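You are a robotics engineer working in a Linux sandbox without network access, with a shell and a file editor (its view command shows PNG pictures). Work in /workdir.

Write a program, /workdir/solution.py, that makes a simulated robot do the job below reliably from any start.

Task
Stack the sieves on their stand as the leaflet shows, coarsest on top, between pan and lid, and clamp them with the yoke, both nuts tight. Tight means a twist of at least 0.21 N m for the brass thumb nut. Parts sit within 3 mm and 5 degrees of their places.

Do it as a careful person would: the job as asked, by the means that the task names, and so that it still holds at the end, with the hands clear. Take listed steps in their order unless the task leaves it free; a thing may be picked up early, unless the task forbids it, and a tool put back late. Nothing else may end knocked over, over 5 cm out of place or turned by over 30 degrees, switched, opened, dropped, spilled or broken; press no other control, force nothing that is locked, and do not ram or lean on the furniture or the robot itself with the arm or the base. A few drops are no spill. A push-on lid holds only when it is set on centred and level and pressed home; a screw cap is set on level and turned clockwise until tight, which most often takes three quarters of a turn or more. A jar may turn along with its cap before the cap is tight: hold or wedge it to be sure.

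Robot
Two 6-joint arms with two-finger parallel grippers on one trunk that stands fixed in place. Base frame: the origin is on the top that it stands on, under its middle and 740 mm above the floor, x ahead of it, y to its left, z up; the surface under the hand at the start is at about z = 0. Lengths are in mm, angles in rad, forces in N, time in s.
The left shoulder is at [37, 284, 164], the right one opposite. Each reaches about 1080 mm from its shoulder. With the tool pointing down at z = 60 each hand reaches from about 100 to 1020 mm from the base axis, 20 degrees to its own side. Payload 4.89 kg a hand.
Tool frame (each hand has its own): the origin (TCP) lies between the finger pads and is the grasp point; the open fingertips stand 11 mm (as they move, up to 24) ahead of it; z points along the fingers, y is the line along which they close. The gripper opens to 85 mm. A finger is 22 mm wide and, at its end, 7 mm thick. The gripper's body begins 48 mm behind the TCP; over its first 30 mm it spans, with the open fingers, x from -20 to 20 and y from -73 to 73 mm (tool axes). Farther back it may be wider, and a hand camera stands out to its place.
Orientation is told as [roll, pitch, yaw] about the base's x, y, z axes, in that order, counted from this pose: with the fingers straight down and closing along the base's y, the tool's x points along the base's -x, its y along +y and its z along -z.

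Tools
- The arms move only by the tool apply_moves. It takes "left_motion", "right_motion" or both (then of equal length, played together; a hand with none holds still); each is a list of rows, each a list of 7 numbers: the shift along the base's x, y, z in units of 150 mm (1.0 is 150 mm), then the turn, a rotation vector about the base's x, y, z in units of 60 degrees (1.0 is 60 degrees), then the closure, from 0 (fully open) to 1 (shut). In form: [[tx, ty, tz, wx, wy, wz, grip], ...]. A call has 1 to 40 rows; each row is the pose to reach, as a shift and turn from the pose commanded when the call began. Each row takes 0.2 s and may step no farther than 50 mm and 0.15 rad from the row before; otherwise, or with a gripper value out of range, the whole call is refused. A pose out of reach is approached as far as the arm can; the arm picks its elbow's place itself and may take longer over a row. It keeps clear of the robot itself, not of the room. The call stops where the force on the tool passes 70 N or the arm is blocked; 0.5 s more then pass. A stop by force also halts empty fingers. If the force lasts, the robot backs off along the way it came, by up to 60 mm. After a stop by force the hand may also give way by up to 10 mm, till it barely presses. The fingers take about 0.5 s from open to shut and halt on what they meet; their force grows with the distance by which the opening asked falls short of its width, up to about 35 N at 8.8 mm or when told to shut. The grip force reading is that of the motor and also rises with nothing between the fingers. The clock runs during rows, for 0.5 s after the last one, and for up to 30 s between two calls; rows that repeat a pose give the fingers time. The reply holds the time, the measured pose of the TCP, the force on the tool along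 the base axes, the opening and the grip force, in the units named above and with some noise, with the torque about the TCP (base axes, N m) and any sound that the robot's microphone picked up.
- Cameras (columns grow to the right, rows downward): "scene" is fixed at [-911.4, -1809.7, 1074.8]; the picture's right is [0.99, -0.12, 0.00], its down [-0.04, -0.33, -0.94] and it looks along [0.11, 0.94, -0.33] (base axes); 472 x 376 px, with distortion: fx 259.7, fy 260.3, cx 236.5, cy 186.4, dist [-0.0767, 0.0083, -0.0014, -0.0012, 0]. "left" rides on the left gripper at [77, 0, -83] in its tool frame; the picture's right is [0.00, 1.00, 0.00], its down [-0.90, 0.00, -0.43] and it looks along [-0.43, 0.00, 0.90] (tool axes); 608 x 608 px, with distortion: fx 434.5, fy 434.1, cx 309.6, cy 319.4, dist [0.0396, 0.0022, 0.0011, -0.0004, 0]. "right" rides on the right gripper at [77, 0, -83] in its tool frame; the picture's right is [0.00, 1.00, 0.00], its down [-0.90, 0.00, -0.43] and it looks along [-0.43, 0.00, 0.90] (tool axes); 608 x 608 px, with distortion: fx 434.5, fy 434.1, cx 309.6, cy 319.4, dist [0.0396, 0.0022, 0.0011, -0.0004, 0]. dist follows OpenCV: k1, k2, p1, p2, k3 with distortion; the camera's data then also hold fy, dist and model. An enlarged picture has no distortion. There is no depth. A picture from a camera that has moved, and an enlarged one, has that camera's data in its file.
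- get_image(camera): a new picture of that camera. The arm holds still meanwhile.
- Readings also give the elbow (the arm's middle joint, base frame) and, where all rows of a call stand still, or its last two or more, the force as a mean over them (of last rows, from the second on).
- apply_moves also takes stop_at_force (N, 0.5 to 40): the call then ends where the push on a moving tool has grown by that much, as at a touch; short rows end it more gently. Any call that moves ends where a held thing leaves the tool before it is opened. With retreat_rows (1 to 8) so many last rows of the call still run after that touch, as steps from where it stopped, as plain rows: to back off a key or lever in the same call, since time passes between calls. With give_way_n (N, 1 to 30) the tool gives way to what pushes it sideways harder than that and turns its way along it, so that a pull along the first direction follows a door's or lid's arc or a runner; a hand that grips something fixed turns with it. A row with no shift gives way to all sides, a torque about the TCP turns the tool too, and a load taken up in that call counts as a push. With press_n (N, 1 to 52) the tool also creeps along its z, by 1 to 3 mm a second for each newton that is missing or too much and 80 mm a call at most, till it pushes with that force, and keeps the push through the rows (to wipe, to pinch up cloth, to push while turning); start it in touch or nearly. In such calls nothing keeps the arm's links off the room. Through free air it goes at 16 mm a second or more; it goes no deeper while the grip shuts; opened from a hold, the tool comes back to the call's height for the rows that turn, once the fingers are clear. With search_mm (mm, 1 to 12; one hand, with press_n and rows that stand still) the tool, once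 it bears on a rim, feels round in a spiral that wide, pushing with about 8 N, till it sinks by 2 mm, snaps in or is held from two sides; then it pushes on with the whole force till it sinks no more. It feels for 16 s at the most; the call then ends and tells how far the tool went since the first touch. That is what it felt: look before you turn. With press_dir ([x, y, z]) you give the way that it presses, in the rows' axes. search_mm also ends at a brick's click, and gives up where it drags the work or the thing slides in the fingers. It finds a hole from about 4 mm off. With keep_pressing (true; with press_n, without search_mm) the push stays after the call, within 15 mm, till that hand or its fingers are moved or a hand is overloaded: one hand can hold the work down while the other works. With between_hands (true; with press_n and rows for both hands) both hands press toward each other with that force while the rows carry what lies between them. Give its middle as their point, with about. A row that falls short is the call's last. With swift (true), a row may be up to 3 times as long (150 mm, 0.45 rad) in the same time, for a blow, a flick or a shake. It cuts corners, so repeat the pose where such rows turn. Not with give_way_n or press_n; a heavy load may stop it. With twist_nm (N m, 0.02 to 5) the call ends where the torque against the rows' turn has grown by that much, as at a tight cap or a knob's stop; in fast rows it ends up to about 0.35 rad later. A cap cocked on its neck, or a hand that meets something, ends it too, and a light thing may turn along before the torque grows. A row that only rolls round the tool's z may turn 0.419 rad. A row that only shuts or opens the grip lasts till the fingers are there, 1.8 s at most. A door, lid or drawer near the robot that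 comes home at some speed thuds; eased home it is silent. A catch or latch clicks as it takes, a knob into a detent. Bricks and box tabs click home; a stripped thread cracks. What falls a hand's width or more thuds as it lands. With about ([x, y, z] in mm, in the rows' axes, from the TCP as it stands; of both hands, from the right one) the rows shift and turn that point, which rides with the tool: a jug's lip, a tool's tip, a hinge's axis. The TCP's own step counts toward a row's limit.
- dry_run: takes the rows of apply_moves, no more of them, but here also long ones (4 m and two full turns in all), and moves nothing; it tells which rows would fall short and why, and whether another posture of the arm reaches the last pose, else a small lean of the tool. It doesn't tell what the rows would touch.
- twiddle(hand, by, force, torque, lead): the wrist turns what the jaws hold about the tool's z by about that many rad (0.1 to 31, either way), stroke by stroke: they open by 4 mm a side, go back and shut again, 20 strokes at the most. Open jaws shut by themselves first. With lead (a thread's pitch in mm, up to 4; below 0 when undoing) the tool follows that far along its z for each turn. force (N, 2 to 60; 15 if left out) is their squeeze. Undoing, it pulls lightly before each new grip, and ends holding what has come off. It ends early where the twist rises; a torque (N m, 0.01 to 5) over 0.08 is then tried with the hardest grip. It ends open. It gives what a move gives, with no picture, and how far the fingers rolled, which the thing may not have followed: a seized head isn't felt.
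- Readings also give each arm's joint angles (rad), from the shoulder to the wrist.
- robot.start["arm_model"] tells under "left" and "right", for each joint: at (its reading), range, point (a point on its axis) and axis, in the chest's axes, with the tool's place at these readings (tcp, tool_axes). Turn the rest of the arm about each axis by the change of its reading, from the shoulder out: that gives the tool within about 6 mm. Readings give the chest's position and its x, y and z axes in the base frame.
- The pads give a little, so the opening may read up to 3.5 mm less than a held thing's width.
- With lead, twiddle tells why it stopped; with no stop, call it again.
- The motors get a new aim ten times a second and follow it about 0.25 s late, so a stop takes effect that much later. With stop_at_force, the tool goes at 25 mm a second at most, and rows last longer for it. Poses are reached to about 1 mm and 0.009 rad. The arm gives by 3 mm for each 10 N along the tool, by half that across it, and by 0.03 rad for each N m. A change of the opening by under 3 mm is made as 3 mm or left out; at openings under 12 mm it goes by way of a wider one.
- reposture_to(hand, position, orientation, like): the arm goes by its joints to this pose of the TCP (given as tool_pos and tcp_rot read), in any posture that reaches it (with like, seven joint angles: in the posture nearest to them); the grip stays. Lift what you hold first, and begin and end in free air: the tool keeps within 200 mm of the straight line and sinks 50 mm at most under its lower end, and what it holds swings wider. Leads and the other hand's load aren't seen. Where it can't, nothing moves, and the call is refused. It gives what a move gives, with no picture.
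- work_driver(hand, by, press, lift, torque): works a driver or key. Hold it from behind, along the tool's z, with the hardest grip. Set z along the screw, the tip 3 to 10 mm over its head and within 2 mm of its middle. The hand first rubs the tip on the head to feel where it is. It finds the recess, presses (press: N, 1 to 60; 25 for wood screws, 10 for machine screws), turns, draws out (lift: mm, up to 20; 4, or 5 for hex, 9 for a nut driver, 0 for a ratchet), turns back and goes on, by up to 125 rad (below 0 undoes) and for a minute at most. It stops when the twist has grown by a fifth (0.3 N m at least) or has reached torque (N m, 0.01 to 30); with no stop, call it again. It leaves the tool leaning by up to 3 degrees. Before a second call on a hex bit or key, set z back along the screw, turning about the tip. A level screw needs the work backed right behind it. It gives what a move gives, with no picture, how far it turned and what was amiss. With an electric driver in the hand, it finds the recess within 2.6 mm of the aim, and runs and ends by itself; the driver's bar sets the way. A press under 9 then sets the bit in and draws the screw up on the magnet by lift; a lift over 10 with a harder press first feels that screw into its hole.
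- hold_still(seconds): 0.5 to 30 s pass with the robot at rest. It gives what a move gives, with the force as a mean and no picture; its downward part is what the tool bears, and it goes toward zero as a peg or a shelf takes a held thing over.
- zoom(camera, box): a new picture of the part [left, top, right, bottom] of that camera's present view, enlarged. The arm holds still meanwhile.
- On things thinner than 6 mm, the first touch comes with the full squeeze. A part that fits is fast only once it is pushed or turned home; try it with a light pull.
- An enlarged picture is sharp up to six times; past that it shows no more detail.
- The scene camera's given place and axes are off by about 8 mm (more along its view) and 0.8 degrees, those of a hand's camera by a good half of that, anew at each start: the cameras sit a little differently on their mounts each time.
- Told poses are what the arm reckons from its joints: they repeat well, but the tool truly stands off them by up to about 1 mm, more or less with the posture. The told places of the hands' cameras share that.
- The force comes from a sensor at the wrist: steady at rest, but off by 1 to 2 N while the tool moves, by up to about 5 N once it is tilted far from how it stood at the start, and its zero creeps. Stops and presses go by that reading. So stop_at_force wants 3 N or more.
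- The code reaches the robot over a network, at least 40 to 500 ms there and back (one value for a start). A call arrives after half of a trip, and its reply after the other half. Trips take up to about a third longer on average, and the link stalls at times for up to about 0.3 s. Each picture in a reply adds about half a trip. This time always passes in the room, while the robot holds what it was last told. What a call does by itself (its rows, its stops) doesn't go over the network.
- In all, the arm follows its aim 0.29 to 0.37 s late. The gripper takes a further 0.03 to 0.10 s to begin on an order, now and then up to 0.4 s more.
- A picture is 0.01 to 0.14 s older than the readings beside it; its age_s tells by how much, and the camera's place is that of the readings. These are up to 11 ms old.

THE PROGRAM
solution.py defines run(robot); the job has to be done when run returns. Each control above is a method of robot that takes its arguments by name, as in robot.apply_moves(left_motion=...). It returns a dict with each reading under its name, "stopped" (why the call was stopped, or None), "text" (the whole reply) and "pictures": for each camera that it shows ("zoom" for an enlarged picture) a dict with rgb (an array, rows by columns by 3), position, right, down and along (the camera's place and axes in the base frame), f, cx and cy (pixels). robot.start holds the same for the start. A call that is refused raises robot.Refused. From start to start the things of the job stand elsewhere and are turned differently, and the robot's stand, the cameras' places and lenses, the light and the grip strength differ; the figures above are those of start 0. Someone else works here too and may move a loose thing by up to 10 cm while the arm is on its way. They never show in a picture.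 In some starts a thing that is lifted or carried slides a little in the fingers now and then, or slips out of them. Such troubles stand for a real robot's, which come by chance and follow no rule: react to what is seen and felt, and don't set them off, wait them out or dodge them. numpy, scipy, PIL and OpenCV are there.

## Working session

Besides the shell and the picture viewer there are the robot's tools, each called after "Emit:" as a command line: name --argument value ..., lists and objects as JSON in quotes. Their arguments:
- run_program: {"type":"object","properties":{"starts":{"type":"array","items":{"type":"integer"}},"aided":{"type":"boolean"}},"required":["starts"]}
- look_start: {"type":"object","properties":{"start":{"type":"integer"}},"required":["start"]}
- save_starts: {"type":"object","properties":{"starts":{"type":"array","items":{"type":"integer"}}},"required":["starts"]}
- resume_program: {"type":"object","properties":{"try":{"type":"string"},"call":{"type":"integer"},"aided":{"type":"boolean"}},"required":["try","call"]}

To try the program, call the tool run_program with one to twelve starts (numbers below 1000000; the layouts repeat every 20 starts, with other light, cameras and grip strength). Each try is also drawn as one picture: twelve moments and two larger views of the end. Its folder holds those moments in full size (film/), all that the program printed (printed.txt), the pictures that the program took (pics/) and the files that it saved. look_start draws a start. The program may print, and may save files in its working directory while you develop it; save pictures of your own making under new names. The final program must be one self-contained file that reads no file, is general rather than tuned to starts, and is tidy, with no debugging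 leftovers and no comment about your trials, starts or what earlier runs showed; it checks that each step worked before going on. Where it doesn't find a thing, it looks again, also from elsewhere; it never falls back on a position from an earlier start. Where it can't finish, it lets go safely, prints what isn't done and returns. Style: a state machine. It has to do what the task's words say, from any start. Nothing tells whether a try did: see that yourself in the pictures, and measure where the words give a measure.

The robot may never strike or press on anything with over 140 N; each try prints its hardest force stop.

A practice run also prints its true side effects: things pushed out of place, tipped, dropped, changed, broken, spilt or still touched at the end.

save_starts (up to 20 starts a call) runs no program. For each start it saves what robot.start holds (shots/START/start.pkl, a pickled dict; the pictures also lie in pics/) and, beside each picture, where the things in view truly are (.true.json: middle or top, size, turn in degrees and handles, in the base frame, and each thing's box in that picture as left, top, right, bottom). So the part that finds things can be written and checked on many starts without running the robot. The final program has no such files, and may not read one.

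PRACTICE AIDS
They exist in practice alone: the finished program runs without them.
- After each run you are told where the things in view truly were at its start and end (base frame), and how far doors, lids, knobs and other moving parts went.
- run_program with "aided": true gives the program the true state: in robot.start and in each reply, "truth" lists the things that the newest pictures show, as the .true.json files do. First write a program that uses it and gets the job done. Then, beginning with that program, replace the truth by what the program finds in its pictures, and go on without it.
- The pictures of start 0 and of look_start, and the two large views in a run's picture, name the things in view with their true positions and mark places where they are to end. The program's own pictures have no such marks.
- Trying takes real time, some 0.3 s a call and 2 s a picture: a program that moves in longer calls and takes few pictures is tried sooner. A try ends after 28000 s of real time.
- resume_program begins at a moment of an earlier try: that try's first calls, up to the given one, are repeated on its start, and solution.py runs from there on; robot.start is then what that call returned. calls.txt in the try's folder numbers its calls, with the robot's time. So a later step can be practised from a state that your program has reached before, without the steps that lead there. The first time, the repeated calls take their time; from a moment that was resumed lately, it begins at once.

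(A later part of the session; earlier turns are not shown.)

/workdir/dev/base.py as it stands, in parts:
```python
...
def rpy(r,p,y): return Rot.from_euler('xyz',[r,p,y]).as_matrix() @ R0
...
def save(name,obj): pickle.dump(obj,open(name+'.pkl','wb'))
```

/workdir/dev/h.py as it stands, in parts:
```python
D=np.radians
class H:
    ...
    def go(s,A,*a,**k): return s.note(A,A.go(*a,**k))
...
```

```bash
cd /workdir; cat dev/base.py dev/h.py > solution.py; cat >> solution.py <<'EOF'
def run(robot):
    h=H(robot); L,R,go=h.L,h.R,h.go,
    T={}
    def pic(A,tag,box=None):
        rep=h.pic(A,box); h.data[-1]['tag']=tag
        for t in rep['truth']:
            T[t['name']+(str(t['centre']) if 'nut' in t['name'] else '')]=t
    def above(A,p,yaw,z,off=0):
        d=np.array([np.cos(D(yaw)),np.sin(D(yaw))]); q=np.array(p[:2])+d*(77-off)
        go(A,[q[0],q[1],z],rpy(0,0,D(yaw)),hold=1)
    go(L,[L.p[0],L.p[1],420]); go(R,[R.p[0],R.p[1],420])
    go(L,[290,230,420],hold=1); go(R,[290,-230,420],hold=1); pic(L,'survey'); pic(R,'survey')
    s=T['sieve stand']; a=s['yaw']+90; u=np.array([-np.sin(D(a)),np.cos(D(a))]); c=np.array(s['centre'][:2])
    go(L,[400,480,380])
    for A,sg in ((R,1),(L,-1)):
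        above(A,c-sg*72*u,a+sg*90,265); pic(A,'cal')
        above(A,c-sg*72*u,a,265); pic(A,'cal')
        above(A,c+sg*72*u,a,330); pic(A,'cal')
        above(A,c+sg*72*u,a-sg*90,265); pic(A,'cal')
        go(A,[350,c[1]-sg*200,330],rpy(0,0,0))
        for n,t in list(T.items()):
            if (t['centre'][1]-c[1])*sg>0 or 'tray' in n or 'stand' in n or 'leaflet' in n: continue
            if n.endswith('sieve'):
                above(A,t['centre'],0 if t['centre'][0]>350 else -sg*-30*(1 if abs(t['centre'][1]-c[1])>260 else 0)*-1,170,150); pic(A,'label '+n)
            elif any(k in n for k in('pan','lid','yoke','nut')):
                above(A,t['centre'],0,130); pic(A,'near '+n)
        go(A,[A.p[0],A.p[1],380]); go(A,[400,-sg*450,380],rpy(0,0,0))
    save('data',dict(data=h.data,T=T))
EOF
```

```text
(no output)
```

Emit:
run_program --starts '[3,5,6,7,8,9,11,13,15,19]' --aided true

```text
start 3: the program ran to its end; ended at 72 s after 49 calls; force stops 0; side effects: none; picture: runs/013_start3/film.png
truly, at the start (base frame, mm): sieve stand middle [318.0, -55.0, 112.0], turned -89.0 degrees; receiver pan middle [327.0, -247.0, 22.0], turned -90.0 degrees; green sieve middle [461.0, -247.0, 22.0], turned -103.0 degrees; yellow sieve middle [297.0, 167.0, 22.0], turned -86.0 degrees; red sieve middle [437.0, 167.0, 22.0], turned -69.0 degrees; black sieve middle [297.0, 303.0, 22.0], turned -52.0 degrees; sieve lid middle [461.0, -383.0, 23.0], turned -90.0 degrees; clamp yoke middle [234.0, -315.0, 17.0], turned -90.0 degrees; sieve stack leaflet middle [664.0, 26.0, 133.0], turned -89.0 degrees; sieve tray middle [365.0, 235.0, 5.0], turned -90.0 degrees; sieve clamp tray middle [365.0, -315.0, 6.0], turned -90.0 degrees
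truly, at the end (base frame, mm): sieve stand middle [318.0, -55.0, 112.0], turned -89.0 degrees; receiver pan middle [327.0, -247.0, 22.0], turned -90.0 degrees; blue sieve middle [437.0, 303.0, 22.0], turned -120.0 degrees; green sieve middle [461.0, -247.0, 22.0], turned -103.0 degrees; yellow sieve middle [297.0, 167.0, 22.0], turned -86.0 degrees; red sieve middle [437.0, 167.0, 22.0], turned -69.0 degrees; black sieve middle [297.0, 303.0, 22.0], turned -52.0 degrees; sieve lid middle [461.0, -383.0, 23.0], turned -90.0 degrees; clamp yoke middle [234.0, -315.0, 17.0], turned -90.0 degrees; brass thumb nut middle [327.0, -357.0, 12.0], turned 90.0 degrees; brass thumb nut middle [327.0, -417.0, 12.0], turned 90.0 degrees; sieve clamp tray middle [365.0, -315.0, 6.0], turned -90.0 degrees; sieve tray middle [365.0, 235.0, 5.0], turned -90.0 degrees
truly, parts that move: second window handle turns from 0 (shut) to 90 (open) degrees: 0 at the start, 0 to 0 on the way, 0 at the end; card tray right outer wall turns from 90 (shut) to 0 (open) degrees: 0 at the start, 0 to 0 on the way, 0 at the end; card tray right inner wall turns from 90 (shut) to 0 (open) degrees: 0 at the start, 0 to 0 on the way, 0 at the end
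0.7, 0.0, 0.4] T [-0.02, 0.09, 0.01] w 85.2 0.0 None []
   pic 7 []
right go [ 538. -383.  130.] -> [537.9, -383.2, 129.5] [0.0, 0.0, -0.005] F [-0.2, 0.3, 0.0] T [-0.08, -0.05, -0.01] w 85.2 0.1 None []
   pic 8 []
right go [ 311. -315.  130.] -> [310.8, -315.5, 129.5] [-0.002, -0.002, -0.007] F [0.4, -0.4, 0.3] T [0.05, 0.04, 0.0] w 85.2 0.0 None []
   pic 9 []
right go [ 404. -357.  130.] -> [404.5, -357.1, 129.8] [0.0, 0.002, -0.005] F [-0.2, -0.5, 0.5] T [0.05, -0.05, -0.01] w 85.2 0.1 None []
   pic 10 []
right go [ 404. -417.  130.] -> [403.6, -417.5, 130.0] [0.0, 0.0, -0.005] F [0.3, 0.1, 0.5] T [-0.03, 0.03, 0.0] w 85.2 0.0 None []
   pic 11 []
right go [ 404. -417.  380.] -> [403.6, -417.4, 379.5] [-0.002, -0.002, -0.007] F [0.1, -0.7, 0.3] T [0.09, -0.03, -0.01] w 85.2 0.1 None []
right go [ 400. -450.  380.] -> [399.5, -450.1, 379.3] [0.002, 0.0, -0.005] F [0.0, -0.4, 0.6] T [0.04, -0.01, -0.01] w 85.2 0.1 None []
left go [318.1 -60.  265. ] -> [317.6, -60.5, 265.0] [0.002, -0.002, -1.551] F [0.2, -0.3, 0.3] T [0.03, 0.03, 0.0] w 85.2 0.0 None []
   pic 12 []
left go [393.7  18.3 265. ] -> [394.2, 18.2, 265.2] [-0.003, -0.002, 0.016] F [0.3, -0.4, 0.3] T [0.04, 0.04, 0.0] w 85.2 0.1 None []
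   pic 13 []
left go [ 396.2 -125.6  330. ] -> [396.2, -125.9, 330.1] [-0.002, -0.002, 0.014] F [0.3, 0.0, -0.1] T [-0.02, 0.06, -0.01] w 85.2 0.0 None []
   pic 14 []
left go [317.9 -50.  265. ] -> [318.4, -50.1, 265.1] [0.0, 0.0, 1.588] F [0.5, -0.1, 0.4] T [0.02, 0.07, 0.0] w 85.2 0.1 None []
   pic 15 []
left go [350. 145. 330.] -> [349.9, 145.3, 329.7] [-0.004, 0.004, 0.0] F [0.1, -0.7, 0.0] T [0.1, 0.01, -0.01] w 85.2 0.0 None []
left go [364. 303. 170.] -> [364.2, 302.7, 170.1] [0.0, 0.0, 0.002] F [0.2, -0.5, 0.4] T [0.06, 0.02, 0.01] w 85.2 0.2 None []
   pic 16 []
left go [224. 167. 170.] -> [223.8, 166.9, 170.1] [0.002, -0.002, 0.002] F [0.2, -0.2, 0.5] T [0.03, 0.04, 0.0] w 85.2 0.1 None []
   pic 17 []
left go [364. 167. 170.] -> [364.4, 166.4, 169.5] [0.002, 0.0, 0.002] F [0.3, 0.2, 0.1] T [-0.04, 0.03, -0.01] w 85.2 0.0 None []
   pic 18 []
left go [233.8 266.5 170. ] -> [233.6, 265.7, 170.1] [0.002, -0.003, 0.525] F [0.4, -0.3, 0.2] T [0.05, 0.04, 0.01] w 85.2 0.1 None []
   pic 19 []
left go [233.8 266.5 380. ] -> [234.2, 265.5, 379.6] [0.002, -0.004, 0.524] F [0.0, -0.6, 0.0] T [0.07, 0.0, -0.01] w 85.2 0.0 None []
left go [400. 450. 380.] -> [400.6, 449.8, 380.2] [0.0, 0.003, 0.002] F [0.2, -0.4, 0.1] T [0.05, 0.01, 0.0] w 85.2 0.1 None []

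start 5: the program ran to its end; ended at 73 s after 49 calls; force stops 0; side effects: none; picture: runs/013_start5/film.png
truly, at the start (base frame, mm): sieve stand middle [305.0, -90.0, 112.0], turned -90.0 degrees; blue sieve middle [442.0, 254.0, 22.0], turned -120.0 degrees; green sieve middle [465.0, -302.0, 22.0], turned -102.0 degrees; yellow sieve middle [302.0, 118.0, 22.0], turned -86.0 degrees; red sieve middle [442.0, 118.0, 22.0], turned -69.0 degrees; black sieve middle [302.0, 254.0, 22.0], turned -52.0 degrees; sieve lid middle [467.0, -438.0, 23.0], turned -89.0 degrees; sieve stack leaflet middle [655.0, 26.0, 133.0], turned -87.0 degrees; sieve tray middle [370.0, 186.0, 5.0], turned -90.0 degrees; sieve clamp tray middle [370.0, -371.0, 6.0], turned -89.0 degrees
truly, at the end (base frame, mm): sieve stand middle [305.0, -90.0, 112.0], turned -90.0 degrees; receiver pan middle [331.0, -303.0, 22.0], turned -89.0 degrees; blue sieve middle [442.0, 254.0, 22.0], turned -120.0 degrees; green sieve middle [465.0, -302.0, 22.0], turned -102.0 degrees; yellow sieve middle [302.0, 118.0, 22.0], turned -86.0 degrees; red sieve middle [442.0, 118.0, 22.0], turned -69.0 degrees; black sieve middle [302.0, 254.0, 22.0], turned -52.0 degrees; sieve lid middle [467.0, -438.0, 23.0], turned -89.0 degrees; clamp yoke middle [239.0, -373.0, 17.0], turned -89.0 degrees; brass thumb nut middle [333.0, -413.0, 12.0], turned 91.0 degrees; brass thumb nut middle [333.0, -473.0, 12.0], turned 91.0 degrees; sieve clamp tray middle [370.0, -371.0, 6.0], turned -89.0 degrees
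0.1] T [-0.05, 0.01, -0.01] w 85.1 0.1 None []
   pic 7 []
right go [ 408. -303.  130.] -> [407.4, -303.8, 129.6] [0.0, -0.002, -0.002] F [0.9, -0.3, 0.1] T [0.05, 0.11, -0.01] w 85.1 0.0 None []
   pic 8 []
right go [ 316. -373.  130.] -> [315.5, -373.3, 130.0] [0.0, -0.002, -0.002] F [0.3, -0.4, -0.1] T [0.06, 0.06, -0.03] w 85.1 0.1 None []
   pic 9 []
right go [ 410. -413.  130.] -> [410.0, -413.4, 129.2] [0.0, 0.0, 0.0] F [-0.2, 0.1, -0.3] T [-0.02, -0.01, -0.01] w 85.1 0.0 None []
   pic 10 []
right go [ 410. -473.  130.] -> [409.7, -473.2, 129.4] [0.0, 0.0, -0.002] F [0.5, -0.1, 0.1] T [0.01, 0.08, -0.02] w 85.1 0.1 None []
   pic 11 []
right go [ 410. -473.  380.] -> [409.4, -472.8, 379.6] [-0.002, -0.003, -0.002] F [0.0, 0.1, -0.4] T [0.0, 0.0, -0.01] w 85.1 0.0 None []
right go [ 400. -450.  380.] -> [399.7, -450.5, 380.1] [-0.002, -0.001, -0.002] F [-0.2, -0.2, -0.2] T [0.03, -0.04, -0.03] w 85.1 0.1 None []
left go [305. -95. 265.] -> [304.3, -94.9, 265.2] [0.0, 0.004, -1.569] F [0.2, 0.5, -0.4] T [-0.07, 0.03, -0.02] w 85.1 0.1 None []
   pic 12 []
left go [382. -18. 265.] -> [381.9, -18.0, 265.0] [-0.005, 0.002, 0.0] F [0.4, 0.0, -0.4] T [0.02, 0.03, -0.03] w 85.1 0.0 None []
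   pic 13 []
left go [ 382. -162.  330.] -> [381.8, -162.5, 330.0] [0.0, 0.0, -0.002] F [-0.2, 0.3, -0.3] T [0.0, -0.03, 0.0] w 85.1 0.0 None []
   pic 14 []
left go [305. -85. 265.] -> [304.7, -85.7, 265.2] [-0.004, 0.004, 1.564] F [0.3, -0.3, 0.0] T [0.09, 0.03, -0.02] w 85.1 0.0 None []
   pic 15 []
left go [350. 110. 330.] -> [350.5, 109.4, 330.5] [0.0, 0.0, 0.002] F [-0.2, -0.1, 0.0] T [0.02, -0.04, -0.03] w 85.1 0.1 None []
left go [369. 254. 170.] -> [369.2, 253.4, 170.8] [-0.004, 0.0, 0.002] F [-0.2, -0.2, 0.5] T [0.04, -0.04, -0.01] w 85.1 0.1 None []
   pic 16 []
left go [229. 118. 170.] -> [228.8, 118.2, 170.0] [-0.002, 0.0, 0.002] F [0.3, 0.2, 0.0] T [-0.01, 0.05, -0.01] w 85.1 0.2 None []
   pic 17 []
left go [369. 118. 170.] -> [369.3, 117.8, 170.1] [-0.002, 0.0, 0.002] F [0.1, 0.2, 0.0] T [-0.03, -0.02, -0.01] w 85.1 0.1 None []
   pic 18 []
left go [238.8 217.5 170. ] -> [238.8, 217.1, 170.1] [-0.003, 0.0, 0.524] F [0.0, -0.4, -0.7] T [0.09, -0.02, 0.01] w 85.1 0.0 None []
   pic 19 []
left go [238.8 217.5 380. ] -> [238.5, 217.0, 379.6] [-0.005, -0.002, 0.524] F [-0.1, 0.1, -0.4] T [0.01, -0.01, -0.02] w 85.1 0.1 None []
left go [400. 450. 380.] -> [400.1, 449.9, 380.2] [-0.004, -0.002, -0.002] F [0.0, -0.4, -0.6] T [0.06, -0.03, 0.0] w 85.1 0.0 None []

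start 6: the program ran to its end; ended at 62 s after 49 calls; force stops 0; side effects: none; picture: runs/013_start6/film.png
truly, at the start (base frame, mm): sieve stand middle [319.0, -25.0, 112.0], turned -92.0 degrees; receiver pan middle [328.0, -246.0, 22.0], turned -93.0 degrees; blue sieve middle [437.0, 303.0, 22.0], turned -120.0 degrees; green sieve middle [462.0, -252.0, 22.0], turned -106.0 degrees; red sieve middle [437.0, 167.0, 22.0], turned -69.0 degrees; black sieve middle [297.0, 303.0, 22.0], turned -52.0 degrees; sieve lid middle [463.0, -398.0, 23.0], turned 162.0 degrees; clamp yoke middle [232.0, -310.0, 17.0], turned -93.0 degrees; sieve stack leaflet middle [645.0, -44.0, 133.0], turned -89.0 degrees; sieve tray middle [365.0, 235.0, 5.0], turned -90.0 degrees; sieve clamp tray middle [363.0, -315.0, 6.0], turned -93.0 degrees
truly, at the end (base frame, mm): sieve stand middle [319.0, -25.0, 112.0], turned -92.0 degrees; receiver pan middle [328.0, -246.0, 22.0], turned -93.0 degrees; blue sieve middle [437.0, 303.0, 22.0], turned -120.0 degrees; green sieve middle [462.0, -252.0, 22.0], turned -106.0 degrees; yellow sieve middle [297.0, 167.0, 22.0], turned -86.0 degrees; red sieve middle [437.0, 167.0, 22.0], turned -69.0 degrees; black sieve middle [297.0, 303.0, 22.0], turned -52.0 degrees; sieve lid middle [463.0, -398.0, 23.0], turned 162.0 degrees; clamp yoke middle [232.0, -310.0, 17.0], turned -93.0 degrees; brass thumb nut middle [323.0, -356.0, 12.0], turned 87.0 degrees; brass thumb nut middle [322.0, -432.0, 12.0], turned -127.0 degrees; sieve clamp tray middle [363.0, -315.0, 6.0], turned -93.0 degrees; sieve tray middle [365.0, 235.0, 5.0], turned -90.0 degrees
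truly, parts that move: card tray right outer wall turns from 90 (shut) to 0 (open) degrees: 0 at the start, 0 to 0 on the way, 0 at the end; card tray right inner wall turns from 90 (shut) to 0 (open) degrees: 0 at the start, 0 to 0 on the way, 0 at the end
 T [0.0, 0.1, 0.0] w 85.1 0.1 None []
   pic 7 []
right go [ 540. -398.  130.] -> [540.3, -398.4, 129.7] [0.0, 0.002, -0.002] F [0.1, 0.3, 0.8] T [-0.05, 0.03, -0.01] w 85.1 0.1 None []
   pic 8 []
right go [ 309. -310.  130.] -> [309.0, -309.6, 129.6] [-0.002, 0.0, -0.002] F [0.5, 0.2, 0.5] T [-0.01, 0.05, 0.01] w 85.1 0.0 None []
   pic 9 []
right go [ 400. -356.  130.] -> [400.3, -356.4, 129.6] [0.0, 0.002, -0.002] F [-0.1, 0.1, 0.5] T [-0.03, -0.02, -0.01] w 85.1 0.1 None []
   pic 10 []
right go [ 399. -432.  130.] -> [399.0, -431.7, 129.5] [0.0, 0.002, -0.002] F [0.0, 0.1, 0.3] T [-0.01, 0.0, -0.01] w 85.1 0.1 None []
   pic 11 []
right go [ 399. -432.  380.] -> [398.3, -431.4, 379.7] [-0.002, -0.002, -0.002] F [0.1, 0.1, -0.1] T [-0.02, 0.01, -0.01] w 85.1 0.1 None []
right go [ 400. -450.  380.] -> [400.0, -449.8, 379.5] [0.0, 0.002, -0.002] F [0.4, 0.1, 0.2] T [-0.02, 0.08, 0.0] w 85.1 0.1 None []
left go [318.8 -30.  265. ] -> [318.7, -30.2, 265.5] [-0.002, 0.0, -1.607] F [-0.3, 0.3, -0.6] T [-0.05, -0.04, 0.01] w 85.1 0.1 None []
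   pic 12 []
left go [398.5  44.3 265. ] -> [398.1, 44.8, 264.7] [-0.002, 0.002, -0.031] F [-0.4, 0.1, -0.4] T [-0.02, -0.06, -0.01] w 85.1 0.1 None []
   pic 13 []
left go [393.4 -99.6 330. ] -> [393.0, -99.5, 330.0] [-0.002, 0.002, -0.033] F [0.1, 0.3, -0.5] T [-0.04, 0.01, -0.01] w 85.1 0.0 None []
   pic 14 []
left go [319.2 -20.  265. ] -> [318.9, -19.7, 264.6] [0.0, 0.002, 1.534] F [-0.1, -0.2, -0.3] T [0.04, -0.04, 0.0] w 85.1 0.0 None []
   pic 15 []
left go [350. 175. 330.] -> [349.7, 175.5, 330.3] [0.0, 0.0, -0.002] F [-0.3, -0.2, -0.3] T [0.01, -0.07, -0.01] w 85.1 0.0 None []
left go [364. 303. 170.] -> [363.9, 303.0, 169.7] [-0.002, 0.0, 0.0] F [-0.2, -0.1, -0.7] T [0.01, -0.04, 0.01] w 85.1 0.0 None []
   pic 16 []
left go [224. 167. 170.] -> [223.8, 167.6, 170.2] [0.0, -0.002, 0.0] F [0.1, 0.3, -0.2] T [-0.03, 0.01, 0.02] w 85.1 0.1 None []
   pic 17 []
left go [364. 167. 170.] -> [363.9, 167.1, 170.2] [0.0, 0.0, 0.0] F [-0.2, 0.4, -0.3] T [-0.07, -0.04, 0.01] w 85.1 0.0 None []
   pic 18 []
left go [233.8 266.5 170. ] -> [233.6, 265.9, 169.0] [-0.004, -0.002, 0.524] F [0.5, -0.3, -0.1] T [0.05, 0.06, 0.0] w 85.1 0.1 None []
   pic 19 []
left go [233.8 266.5 380. ] -> [233.5, 266.3, 380.3] [-0.004, -0.004, 0.524] F [-0.4, -0.1, -0.7] T [0.01, -0.05, -0.01] w 85.1 0.0 None []
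left go [400. 450. 380.] -> [399.9, 451.0, 380.1] [0.0, -0.002, 0.003] F [-0.4, 0.0, -0.2] T [0.0, -0.06, -0.01] w 85.1 0.1 None []

start 7: the program ran to its end; ended at 66 s after 49 calls; force stops 0; side effects: none; picture: runs/013_start7/film.png
truly, at the start (base frame, mm): sieve stand middle [309.0, 13.0, 112.0], turned -92.0 degrees; receiver pan middle [326.0, -192.0, 22.0], turned -88.0 degrees; blue sieve middle [437.0, 353.0, 22.0], turned -120.0 degrees; green sieve middle [460.0, -186.0, 22.0], turned -101.0 degrees; yellow sieve middle [297.0, 217.0, 22.0], turned -86.0 degrees; red sieve middle [437.0, 217.0, 22.0], turned -69.0 degrees; black sieve middle [297.0, 353.0, 22.0], turned -52.0 degrees; sieve lid middle [466.0, -322.0, 23.0], turned -88.0 degrees; clamp yoke middle [236.0, -263.0, 17.0], turned -88.0 degrees; sieve stack leaflet middle [659.0, -27.0, 133.0], turned -92.0 degrees; sieve tray middle [365.0, 285.0, 5.0], turned -90.0 degrees; sieve clamp tray middle [367.0, -258.0, 6.0], turned -88.0 degrees
truly, at the end (base frame, mm): sieve stand middle [309.0, 13.0, 112.0], turned -92.0 degrees; receiver pan middle [326.0, -192.0, 22.0], turned -88.0 degrees; blue sieve middle [437.0, 353.0, 22.0], turned -120.0 degrees; green sieve middle [460.0, -186.0, 22.0], turned -101.0 degrees; yellow sieve middle [297.0, 217.0, 22.0], turned -86.0 degrees; red sieve middle [437.0, 217.0, 22.0], turned -69.0 degrees; black sieve middle [297.0, 353.0, 22.0], turned -52.0 degrees; sieve lid middle [466.0, -322.0, 23.0], turned -88.0 degrees; clamp yoke middle [236.0, -263.0, 17.0], turned -88.0 degrees; brass thumb nut middle [337.0, -282.0, 12.0], turned 22.0 degrees; brass thumb nut middle [333.0, -361.0, 12.0], turned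 92.0 degrees; sieve tray middle [365.0, 285.0, 5.0], turned -90.0 degrees; sieve clamp tray middle [367.0, -258.0, 6.0], turned -88.0 degrees
truly, parts that move: card tray right inner wall turns from 90 (shut) to 0 (open) degrees: 0 at the start, 0 to 0 on the way, 0 at the end
[0.1, 0.2, 0.2] T [-0.03, 0.0, -0.02] w 85.1 0.0 None []
   pic 7 []
right go [ 543. -322.  130.] -> [542.9, -322.4, 129.7] [-0.002, 0.002, -0.002] F [-0.2, 0.0, -0.1] T [-0.01, -0.03, -0.02] w 85.1 0.0 None []
   pic 8 []
right go [ 313. -263.  130.] -> [313.4, -263.3, 130.1] [-0.002, 0.0, -0.002] F [0.2, 0.7, 0.0] T [-0.09, 0.03, 0.0] w 85.1 0.0 None []
   pic 9 []
right go [ 414. -282.  130.] -> [414.1, -282.0, 129.8] [-0.002, 0.003, -0.002] F [-0.9, 0.3, 0.1] T [-0.07, -0.14, -0.01] w 85.1 0.0 None []
   pic 10 []
right go [ 410. -361.  130.] -> [410.0, -361.0, 130.0] [0.0, 0.002, -0.002] F [0.1, -0.3, 0.5] T [0.04, 0.02, -0.01] w 85.1 0.1 None []
   pic 11 []
right go [ 410. -361.  380.] -> [409.9, -360.7, 379.7] [-0.002, 0.0, -0.002] F [-0.3, 0.0, 0.1] T [-0.02, -0.04, -0.01] w 85.1 0.0 None []
right go [ 400. -450.  380.] -> [400.0, -449.6, 379.9] [0.002, 0.0, -0.002] F [-0.4, -0.2, 0.4] T [0.02, -0.04, 0.01] w 85.1 0.1 None []
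left go [308.8   8.  265. ] -> [308.4, 7.7, 264.7] [0.001, 0.0, -1.602] F [0.2, 0.5, 0.4] T [-0.09, 0.02, -0.01] w 85.1 0.1 None []
   pic 12 []
left go [388.5  82.3 265. ] -> [388.2, 82.2, 265.2] [0.0, 0.003, -0.035] F [-0.1, 0.7, 0.0] T [-0.1, -0.01, 0.0] w 85.1 0.1 None []
   pic 13 []
left go [383.4 -61.6 330. ] -> [383.4, -61.7, 330.5] [0.0, 0.003, -0.037] F [0.6, 0.7, -0.3] T [-0.1, 0.1, 0.0] w 85.1 0.0 None []
   pic 14 []
left go [309.2  18.  265. ] -> [309.2, 17.6, 265.4] [0.0, 0.001, 1.539] F [0.5, 0.2, 0.0] T [-0.01, 0.06, 0.02] w 85.1 0.0 None []
   pic 15 []
left go [350. 213. 330.] -> [349.8, 212.6, 329.6] [0.001, 0.0, 0.001] F [0.2, 0.1, -0.2] T [-0.01, 0.01, 0.0] w 85.1 0.1 None []
left go [364. 353. 170.] -> [364.0, 352.6, 169.6] [0.0, 0.002, 0.001] F [0.3, 0.4, 0.0] T [-0.05, 0.04, 0.03] w 85.1 0.0 None []
   pic 16 []
left go [224. 217. 170.] -> [223.5, 216.8, 169.9] [0.001, 0.0, 0.002] F [0.1, 0.7, 0.1] T [-0.08, 0.02, 0.0] w 85.1 0.1 None []
   pic 17 []
left go [364. 217. 170.] -> [363.8, 217.3, 169.9] [0.0, 0.002, 0.001] F [-0.2, 0.4, -0.1] T [-0.05, -0.04, 0.02] w 85.1 0.1 None []
   pic 18 []
left go [233.8 316.5 170. ] -> [233.9, 316.0, 169.8] [-0.002, -0.004, 0.524] F [-0.1, 0.0, -0.4] T [0.01, -0.01, 0.02] w 85.1 0.0 None []
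   pic 19 []
left go [233.8 316.5 380. ] -> [234.0, 315.8, 379.1] [-0.002, -0.002, 0.522] F [0.2, 0.3, 0.1] T [-0.04, 0.01, -0.01] w 85.1 0.1 None []
left go [400. 450. 380.] -> [399.7, 449.7, 379.6] [0.0, 0.005, 0.004] F [0.3, 0.0, -0.3] T [0.0, 0.01, 0.01] w 85.1 0.2 None []

start 8: the program ran to its end; ended at 78 s after 49 calls; force stops 0; side effects: none; picture: runs/013_start8/film.png
truly, at the start (base frame, mm): sieve stand middle [305.0, 60.0, 112.0], turned -90.0 degrees; receiver pan middle [327.0, -143.0, 22.0], turned -92.0 degrees; blue sieve middle [437.0, 403.0, 22.0], turned -120.0 degrees; green sieve middle [460.0, -148.0, 22.0], turned -105.0 degrees; yellow sieve middle [297.0, 267.0, 22.0], turned -86.0 degrees; red sieve middle [437.0, 267.0, 22.0], turned -69.0 degrees; black sieve middle [297.0, 403.0, 22.0], turned -52.0 degrees; sieve lid middle [456.0, -284.0, 23.0], turned -92.0 degrees; brass thumb nut middle [323.0, -253.0, 12.0], turned 88.0 degrees; sieve stack leaflet middle [654.0, 39.0, 133.0], turned -88.0 degrees; sieve clamp tray middle [362.0, -213.0, 6.0], turned -92.0 degrees; sieve tray middle [365.0, 335.0, 5.0], turned -90.0 degrees
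truly, at the end (base frame, mm): sieve stand middle [305.0, 60.0, 112.0], turned -90.0 degrees; receiver pan middle [327.0, -143.0, 22.0], turned -92.0 degrees; blue sieve middle [437.0, 403.0, 22.0], turned -120.0 degrees; green sieve middle [460.0, -148.0, 22.0], turned -105.0 degrees; yellow sieve middle [297.0, 267.0, 22.0], turned -86.0 degrees; red sieve middle [437.0, 267.0, 22.0], turned -69.0 degrees; black sieve middle [297.0, 403.0, 22.0], turned -52.0 degrees; sieve lid middle [456.0, -284.0, 23.0], turned -92.0 degrees; clamp yoke middle [231.0, -208.0, 17.0], turned -92.0 degrees; brass thumb nut middle [323.0, -253.0, 12.0], turned 88.0 degrees; brass thumb nut middle [321.0, -313.0, 12.0], turned 88.0 degrees; sieve tray middle [365.0, 335.0, 5.0], turned -90.0 degrees; sieve clamp tray middle [362.0, -213.0, 6.0], turned -92.0 degrees
truly, parts that move: card tray back wall turns from 90 (shut) to 0 (open) degrees: 0 at the start, 0 to 0 on the way, 0 at the end; card tray right outer wall turns from 90 (shut) to 0 (open) degrees: 0 at the start, 0 to 0 on the way, 0 at the end; card tray right back ear turns from 90 (shut) to 0 (open) degrees: 0 at the start, 0 to 0 on the way, 0 at the end; card tray right inner wall turns from 90 (shut) to 0 (open) degrees: 0 at the start, 0 to 0 on the way, 0 at the end
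F [0.1, -0.1, 0.0] T [0.01, 0.01, 0.01] w 85.3 0.1 None []
   pic 7 []
right go [ 533. -284.  130.] -> [533.5, -284.1, 130.2] [-0.002, 0.002, 0.0] F [0.0, -0.8, -0.1] T [0.1, 0.0, 0.01] w 85.3 0.0 None []
   pic 8 []
right go [ 400. -253.  130.] -> [399.4, -252.9, 129.9] [-0.002, 0.0, 0.0] F [0.4, -0.6, -0.1] T [0.09, 0.06, 0.01] w 85.3 0.1 None []
   pic 9 []
right go [ 308. -208.  130.] -> [307.9, -208.3, 130.0] [-0.002, 0.0, 0.0] F [0.2, -0.7, 0.1] T [0.09, 0.02, -0.01] w 85.3 0.0 None []
   pic 10 []
right go [ 398. -313.  130.] -> [397.9, -313.1, 129.8] [-0.002, 0.002, 0.0] F [-0.4, -0.7, 0.4] T [0.09, -0.05, 0.0] w 85.3 0.0 None []
   pic 11 []
right go [ 398. -313.  380.] -> [397.5, -313.0, 380.1] [-0.002, -0.002, 0.0] F [-0.2, -0.2, -0.7] T [0.03, -0.02, 0.0] w 85.3 0.0 None []
right go [ 400. -450.  380.] -> [400.2, -449.8, 379.7] [0.002, 0.0, 0.0] F [-0.1, -0.4, -0.2] T [0.05, 0.01, 0.0] w 85.3 0.0 None []
left go [305.  55. 265.] -> [304.8, 54.5, 264.3] [-0.002, 0.003, -1.571] F [-0.3, 0.7, 0.1] T [-0.1, -0.03, 0.01] w 85.3 0.1 None []
   pic 12 []
left go [382. 132. 265.] -> [381.7, 131.9, 264.7] [-0.004, 0.0, 0.004] F [-1.0, -0.1, -0.1] T [0.01, -0.13, 0.01] w 85.3 0.0 None []
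   pic 13 []
left go [382. -12. 330.] -> [381.6, -12.1, 329.4] [-0.002, 0.0, 0.002] F [-0.4, 0.4, -0.2] T [-0.07, -0.03, 0.01] w 85.3 0.1 None []
   pic 14 []
left go [305.  65. 265.] -> [304.9, 64.9, 264.7] [-0.004, 0.003, 1.568] F [-0.2, -0.4, 0.3] T [0.04, -0.03, 0.01] w 85.3 0.1 None []
   pic 15 []
left go [350. 260. 330.] -> [350.1, 260.3, 329.7] [-0.002, 0.002, 0.002] F [-0.9, -0.6, -0.4] T [0.08, -0.12, 0.0] w 85.3 0.0 None []
left go [364. 403. 170.] -> [364.1, 403.1, 169.8] [-0.004, 0.0, 0.002] F [-0.5, -0.6, 0.3] T [0.09, -0.08, 0.01] w 85.3 0.0 None []
   pic 16 []
left go [224. 267. 170.] -> [224.0, 267.2, 169.9] [-0.002, 0.0, 0.002] F [-0.2, -0.1, -0.2] T [0.03, 0.01, 0.01] w 85.3 0.1 None []
   pic 17 []
left go [364. 267. 170.] -> [364.3, 266.9, 170.0] [-0.002, 0.002, 0.002] F [-0.8, -0.2, 0.0] T [0.0, -0.1, 0.01] w 85.3 0.1 None []
   pic 18 []
left go [233.8 366.5 170. ] -> [233.9, 366.2, 169.6] [-0.004, 0.0, 0.524] F [0.2, -0.1, 0.4] T [0.02, 0.03, 0.01] w 85.3 0.0 None []
   pic 19 []
left go [233.8 366.5 380. ] -> [233.7, 365.9, 379.3] [-0.004, -0.003, 0.524] F [-0.8, -0.2, -0.6] T [0.03, -0.08, -0.02] w 85.3 0.0 None []
left go [400. 450. 380.] -> [400.0, 449.8, 380.1] [-0.002, -0.002, 0.0] F [-0.8, -0.3, 0.3] T [0.04, -0.1, 0.0] w 85.3 0.2 None []

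start 9: the program ran to its end; ended at 85 s after 49 calls; force stops 0; side effects: none; picture: runs/013_start9/film.png
truly, at the start (base frame, mm): sieve stand middle [316.0, -46.0, 112.0], turned -90.0 degrees; receiver pan middle [327.0, -234.0, 22.0], turned -90.0 degrees; green sieve middle [461.0, -235.0, 22.0], turned -103.0 degrees; yellow sieve middle [300.0, 171.0, 22.0], turned -86.0 degrees; red sieve middle [458.0, 156.0, 22.0], turned 178.0 degrees; black sieve middle [300.0, 307.0, 22.0], turned -52.0 degrees; sieve lid middle [461.0, -371.0, 23.0], turned -90.0 degrees; clamp yoke middle [234.0, -302.0, 17.0], turned -90.0 degrees; sieve stack leaflet middle [650.0, -22.0, 133.0], turned -87.0 degrees; sieve tray middle [368.0, 238.0, 5.0], turned -90.0 degrees; sieve clamp tray middle [365.0, -302.0, 6.0], turned -90.0 degrees
truly, at the end (base frame, mm): sieve stand middle [316.0, -46.0, 112.0], turned -90.0 degrees; receiver pan middle [327.0, -234.0, 22.0], turned -90.0 degrees; blue sieve middle [440.0, 306.0, 22.0], turned -120.0 degrees; green sieve middle [461.0, -235.0, 22.0], turned -103.0 degrees; yellow sieve middle [300.0, 171.0, 22.0], turned -86.0 degrees; red sieve middle [458.0, 156.0, 22.0], turned 178.0 degrees; black sieve middle [300.0, 307.0, 22.0], turned -52.0 degrees; sieve lid middle [461.0, -371.0, 23.0], turned -90.0 degrees; clamp yoke middle [234.0, -302.0, 17.0], turned -90.0 degrees; brass thumb nut middle [327.0, -344.0, 12.0], turned 90.0 degrees; brass thumb nut middle [327.0, -404.0, 12.0], turned 90.0 degrees; sieve clamp tray middle [365.0, -302.0, 6.0], turned -90.0 degrees; sieve tray middle [368.0, 238.0, 5.0], turned -90.0 degrees
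truly, parts that move: card tray right inner wall turns from 90 (shut) to 0 (open) degrees: 0 at the start, 0 to 0 on the way, 0 at the end
0, 0.0, 0.002] F [0.3, 0.1, -0.1] T [-0.01, 0.04, -0.01] w 85.3 0.0 None []
   pic 7 []
right go [ 538. -371.  130.] -> [538.5, -371.2, 129.5] [0.001, 0.002, 0.002] F [-0.4, 0.0, 0.2] T [-0.02, -0.06, 0.0] w 85.3 0.0 None []
   pic 8 []
right go [ 311. -302.  130.] -> [311.2, -302.1, 129.8] [0.0, 0.0, 0.0] F [0.6, -0.1, 0.3] T [0.03, 0.08, 0.0] w 85.3 0.1 None []
   pic 9 []
right go [ 404. -344.  130.] -> [404.0, -344.6, 130.1] [0.0, 0.002, 0.002] F [-0.4, 0.3, 0.1] T [-0.06, -0.07, 0.01] w 85.3 0.0 None []
   pic 10 []
right go [ 404. -404.  130.] -> [403.8, -404.2, 129.8] [0.001, 0.002, 0.002] F [0.2, 1.0, 0.3] T [-0.15, 0.03, 0.01] w 85.3 0.1 None []
   pic 11 []
right go [ 404. -404.  380.] -> [404.0, -404.0, 379.6] [0.0, -0.002, 0.0] F [0.3, 0.5, -0.5] T [-0.08, 0.03, 0.0] w 85.3 0.0 None []
right go [ 400. -450.  380.] -> [399.5, -449.9, 379.6] [0.001, 0.0, 0.0] F [0.3, 0.9, 0.2] T [-0.13, 0.05, 0.01] w 85.3 0.1 None []
left go [316. -51. 265.] -> [315.3, -51.0, 264.8] [-0.004, 0.005, -1.572] F [-0.4, 0.4, 0.6] T [-0.07, -0.06, -0.01] w 85.3 0.1 None []
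   pic 12 []
left go [393.  26. 265.] -> [393.2, 26.1, 265.3] [-0.004, 0.002, -0.001] F [-0.3, -0.3, 0.3] T [0.05, -0.07, 0.01] w 85.3 0.0 None []
   pic 13 []
left go [ 393. -118.  330.] -> [392.4, -118.0, 330.3] [-0.002, 0.0, -0.001] F [-0.1, 0.7, 0.1] T [-0.09, 0.0, 0.0] w 85.3 0.1 None []
   pic 14 []
left go [316. -41. 265.] -> [315.9, -41.3, 265.3] [-0.003, 0.005, 1.569] F [0.5, -0.4, 0.8] T [0.09, 0.06, 0.0] w 85.3 0.0 None []
   pic 15 []
left go [350. 154. 330.] -> [349.7, 153.8, 329.7] [0.0, 0.002, -0.003] F [-0.5, 0.2, 0.1] T [-0.02, -0.09, 0.01] w 85.3 0.0 None []
left go [367. 306. 170.] -> [366.6, 305.7, 169.4] [0.002, 0.002, 0.0] F [-0.2, -0.1, 0.9] T [0.04, -0.04, 0.02] w 85.3 0.1 None []
   pic 16 []
left go [227. 171. 170.] -> [227.0, 170.6, 170.6] [0.004, 0.0, 0.0] F [0.3, 0.2, 0.5] T [-0.02, 0.05, 0.0] w 85.3 0.0 None []
   pic 17 []
left go [385. 156. 170.] -> [385.1, 155.5, 170.2] [0.002, 0.002, 0.0] F [-0.3, -0.1, 0.4] T [0.02, -0.05, 0.01] w 85.3 0.0 None []
   pic 18 []
left go [236.8 270.5 170. ] -> [236.5, 270.5, 170.0] [0.0, 0.0, 0.52] F [-0.1, -0.1, 0.7] T [0.05, -0.04, 0.0] w 85.3 0.0 None []
   pic 19 []
left go [236.8 270.5 380. ] -> [236.7, 270.1, 380.1] [0.0, -0.002, 0.519] F [-0.3, 0.2, 0.3] T [-0.02, -0.05, -0.02] w 85.3 0.1 None []
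left go [400. 450. 380.] -> [399.7, 450.3, 380.5] [-0.002, 0.0, -0.002] F [-0.1, -0.3, 0.3] T [0.05, -0.04, -0.01] w 85.3 0.1 None []

start 11: the program ran to its end; ended at 70 s after 49 calls; force stops 0; side effects: none; picture: runs/013_start11/film.png
truly, at the start (base frame, mm): sieve stand middle [319.0, -32.0, 112.0], turned -94.0 degrees; blue sieve middle [442.0, 316.0, 22.0], turned -120.0 degrees; green sieve middle [461.0, -247.0, 22.0], turned -103.0 degrees; yellow sieve middle [301.0, 181.0, 22.0], turned -86.0 degrees; red sieve middle [441.0, 180.0, 22.0], turned -69.0 degrees; black sieve middle [302.0, 317.0, 22.0], turned -52.0 degrees; sieve lid middle [461.0, -383.0, 23.0], turned -90.0 degrees; sieve stack leaflet middle [651.0, 12.0, 133.0], turned -92.0 degrees; sieve clamp tray middle [365.0, -315.0, 6.0], turned -90.0 degrees; sieve tray middle [369.0, 248.0, 5.0], turned -90.0 degrees
truly, at the end (base frame, mm): sieve stand middle [319.0, -32.0, 112.0], turned -94.0 degrees; receiver pan middle [327.0, -247.0, 22.0], turned -90.0 degrees; blue sieve middle [442.0, 316.0, 22.0], turned -120.0 degrees; green sieve middle [461.0, -247.0, 22.0], turned -103.0 degrees; yellow sieve middle [301.0, 181.0, 22.0], turned -86.0 degrees; red sieve middle [441.0, 180.0, 22.0], turned -69.0 degrees; black sieve middle [302.0, 317.0, 22.0], turned -52.0 degrees; sieve lid middle [461.0, -383.0, 23.0], turned -90.0 degrees; clamp yoke middle [234.0, -315.0, 17.0], turned -90.0 degrees; brass thumb nut middle [346.0, -375.0, 12.0], turned -175.0 degrees; brass thumb nut middle [327.0, -417.0, 12.0], turned 90.0 degrees; sieve clamp tray middle [365.0, -315.0, 6.0], turned -90.0 degrees; sieve tray middle [369.0, 248.0, 5.0],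 turned -90.0 degrees
truly, parts that move: second window handle turns from 0 (shut) to 90 (open) degrees: 0 at the start, 0 to 0 on the way, 0 at the end
0] F [-0.5, 1.0, 0.5] T [-0.16, -0.06, 0.01] w 85.3 0.2 None []
   pic 7 []
right go [ 404. -247.  130.] -> [403.0, -247.5, 130.1] [-0.002, 0.0, 0.0] F [0.7, 0.1, 0.6] T [0.0, 0.11, 0.0] w 85.3 0.1 None []
   pic 8 []
right go [ 311. -315.  130.] -> [310.9, -315.0, 130.0] [0.0, -0.002, 0.0] F [0.0, 1.3, -0.5] T [-0.19, 0.01, 0.0] w 85.3 0.0 None []
   pic 9 []
right go [ 423. -375.  130.] -> [422.7, -375.6, 129.8] [0.0, 0.0, 0.0] F [-0.6, 0.7, 0.1] T [-0.1, -0.09, 0.01] w 85.3 0.0 None []
   pic 10 []
right go [ 404. -417.  130.] -> [403.4, -417.4, 130.5] [0.0, 0.0, 0.0] F [0.0, 1.0, 0.2] T [-0.12, 0.02, 0.01] w 85.3 0.1 None []
   pic 11 []
right go [ 404. -417.  380.] -> [403.2, -417.2, 380.1] [-0.002, -0.003, 0.0] F [-0.3, 0.8, -0.4] T [-0.11, -0.03, -0.01] w 85.3 0.1 None []
right go [ 400. -450.  380.] -> [399.5, -450.1, 380.2] [0.002, -0.002, 0.0] F [-0.1, 1.0, 0.1] T [-0.14, 0.01, -0.01] w 85.3 0.1 None []
left go [318.7 -37.  265. ] -> [318.5, -37.2, 265.0] [0.003, -0.002, -1.642] F [-0.3, 0.3, 0.1] T [-0.05, -0.05, 0.0] w 85.3 0.1 None []
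   pic 12 []
left go [400.8  34.5 265. ] -> [401.1, 34.3, 265.0] [-0.002, -0.002, -0.073] F [-0.2, -0.1, -0.1] T [0.01, -0.03, -0.01] w 85.3 0.1 None []
   pic 13 []
left go [ 390.8 -109.2  330. ] -> [390.5, -109.4, 329.6] [0.0, -0.002, -0.073] F [0.2, 0.2, -0.2] T [-0.03, 0.04, -0.01] w 85.3 0.0 None []
   pic 14 []
left go [319.3 -27.  265. ] -> [319.5, -27.2, 265.0] [0.0, 0.002, 1.496] F [-0.1, -0.2, 0.2] T [0.04, -0.02, 0.0] w 85.3 0.0 None []
   pic 15 []
left go [350. 168. 330.] -> [350.3, 167.8, 330.2] [-0.003, 0.003, -0.002] F [-0.2, -0.3, 0.3] T [0.05, -0.02, 0.0] w 85.3 0.2 None []
left go [369. 316. 170.] -> [369.2, 315.7, 169.7] [-0.003, 0.003, 0.0] F [0.0, -0.4, 0.2] T [0.05, 0.0, 0.0] w 85.3 0.1 None []
   pic 16 []
left go [228. 181. 170.] -> [228.1, 181.3, 170.0] [0.002, 0.0, 0.002] F [0.3, 0.1, 0.2] T [-0.01, 0.05, -0.01] w 85.3 0.1 None []
   pic 17 []
left go [368. 180. 170.] -> [368.4, 179.9, 169.9] [0.001, 0.003, 0.0] F [-0.6, 0.3, 0.0] T [-0.04, -0.09, -0.01] w 85.3 0.0 None []
   pic 18 []
left go [238.8 280.5 170. ] -> [239.3, 280.2, 170.1] [0.0, 0.0, 0.525] F [0.1, 0.0, -0.3] T [0.01, 0.01, 0.0] w 85.3 0.1 None []
   pic 19 []
left go [238.8 280.5 380. ] -> [238.9, 280.2, 379.6] [0.002, 0.0, 0.525] F [-0.4, 0.2, -0.5] T [-0.02, -0.06, -0.02] w 85.3 0.1 None []
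left go [400. 450. 380.] -> [400.4, 450.0, 379.9] [0.002, 0.0, 0.0] F [-0.5, -0.1, 0.2] T [0.01, -0.09, -0.01] w 85.3 0.1 None []

start 13: the program ran to its end; ended at 92 s after 49 calls; force stops 0; side effects: none; picture: runs/013_start13/film.png
truly, at the start (base frame, mm): sieve stand middle [255.0, 10.0, 112.0], turned -90.0 degrees; receiver pan middle [277.0, -197.0, 22.0], turned -90.0 degrees; blue sieve middle [387.0, 343.0, 22.0], turned -121.0 degrees; green sieve middle [411.0, -197.0, 22.0], turned -103.0 degrees; yellow sieve middle [245.0, 208.0, 22.0], turned -87.0 degrees; red sieve middle [385.0, 207.0, 22.0], turned -70.0 degrees; sieve lid middle [411.0, -333.0, 23.0], turned -90.0 degrees; clamp yoke middle [184.0, -265.0, 17.0], turned -90.0 degrees; sieve stack leaflet middle [606.0, 48.0, 133.0], turned -92.0 degrees; sieve clamp tray middle [315.0, -265.0, 6.0], turned -90.0 degrees
truly, at the end (base frame, mm): sieve stand middle [255.0, 10.0, 112.0], turned -90.0 degrees; receiver pan middle [277.0, -197.0, 22.0], turned -90.0 degrees; blue sieve middle [387.0, 343.0, 22.0], turned -121.0 degrees; green sieve middle [411.0, -197.0, 22.0], turned -103.0 degrees; yellow sieve middle [245.0, 208.0, 22.0], turned -87.0 degrees; red sieve middle [385.0, 207.0, 22.0], turned -70.0 degrees; black sieve middle [247.0, 344.0, 22.0], turned -53.0 degrees; sieve lid middle [411.0, -333.0, 23.0], turned -90.0 degrees; clamp yoke middle [184.0, -265.0, 17.0], turned -90.0 degrees; brass thumb nut middle [282.0, -321.0, 12.0], turned -126.0 degrees; brass thumb nut middle [277.0, -367.0, 12.0], turned 90.0 degrees; sieve tray middle [314.0, 276.0, 5.0], turned -91.0 degrees; sieve clamp tray middle [315.0, -265.0, 6.0], turned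 -90.0 degrees
truly, parts that move: card tray right front ear turns from 90 (shut) to 0 (open) degrees: 0 at the start, 0 to 0 on the way, 0 at the end; card tray right outer wall turns from 90 (shut) to 0 (open) degrees: 0 at the start, 0 to 0 on the way, 0 at the end; card tray right back ear turns from 90 (shut) to 0 (open) degrees: 0 at the start, 0 to 0 on the way, 0 at the end; card tray right inner wall turns from 90 (shut) to 0 (open) degrees: 0 at the start, 0 to 0 on the way, 0 at the end
2, -0.4] T [0.03, -0.04, 0.01] w 85.3 0.0 None []
   pic 7 []
right go [ 488. -333.  130.] -> [488.2, -333.0, 130.5] [0.004, 0.002, -0.004] F [-0.5, -0.1, -0.3] T [-0.01, -0.09, 0.01] w 85.3 0.0 None []
   pic 8 []
right go [ 261. -265.  130.] -> [261.0, -264.9, 129.6] [0.004, 0.002, -0.004] F [0.1, -0.3, -0.2] T [0.05, 0.03, 0.01] w 85.3 0.0 None []
   pic 9 []
right go [ 359. -321.  130.] -> [359.3, -321.5, 129.9] [0.004, 0.003, -0.004] F [-0.5, -0.2, -0.1] T [0.02, -0.07, 0.01] w 85.3 0.0 None []
   pic 10 []
right go [ 354. -367.  130.] -> [353.9, -366.9, 130.0] [0.004, 0.002, -0.004] F [-0.3, -0.1, 0.1] T [0.01, -0.04, 0.02] w 85.3 0.0 None []
   pic 11 []
right go [ 354. -367.  380.] -> [354.3, -366.8, 379.9] [0.002, 0.0, -0.004] F [-0.3, -0.2, -0.3] T [0.03, -0.04, 0.0] w 85.3 0.1 None []
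right go [ 400. -450.  380.] -> [400.2, -450.0, 380.5] [0.005, 0.002, -0.003] F [0.1, 0.1, -0.4] T [-0.03, 0.04, 0.01] w 85.3 0.1 None []
left go [255.   5. 265.] -> [254.8, 4.9, 264.9] [-0.002, 0.003, -1.569] F [0.5, 0.2, 0.2] T [-0.02, 0.07, -0.01] w 85.3 0.0 None []
   pic 12 []
left go [332.  82. 265.] -> [332.0, 82.3, 264.5] [-0.004, 0.0, 0.0] F [0.8, 0.0, 0.3] T [0.0, 0.09, -0.02] w 85.3 0.0 None []
   pic 13 []
left go [332. -62. 330.] -> [332.2, -62.3, 330.0] [-0.002, 0.0, -0.002] F [-0.6, 0.9, -0.2] T [-0.12, -0.09, -0.03] w 85.3 0.1 None []
   pic 14 []
left go [255.  15. 265.] -> [255.1, 14.6, 264.6] [-0.005, 0.004, 1.573] F [0.9, -0.1, 0.1] T [0.02, 0.12, 0.0] w 85.3 0.0 None []
   pic 15 []
left go [350. 210. 330.] -> [349.8, 209.5, 330.2] [0.0, 0.002, -0.002] F [0.5, 0.1, 0.2] T [-0.01, 0.07, -0.02] w 85.3 0.0 None []
left go [314. 343. 170.] -> [314.2, 343.0, 169.6] [0.0, 0.002, -0.002] F [0.9, -0.2, 0.0] T [0.03, 0.12, -0.01] w 85.3 0.0 None []
   pic 16 []
left go [172. 208. 170.] -> [171.8, 208.4, 170.2] [0.002, 0.002, -0.002] F [1.1, 0.5, 0.3] T [-0.06, 0.16, 0.0] w 85.3 0.0 None []
   pic 17 []
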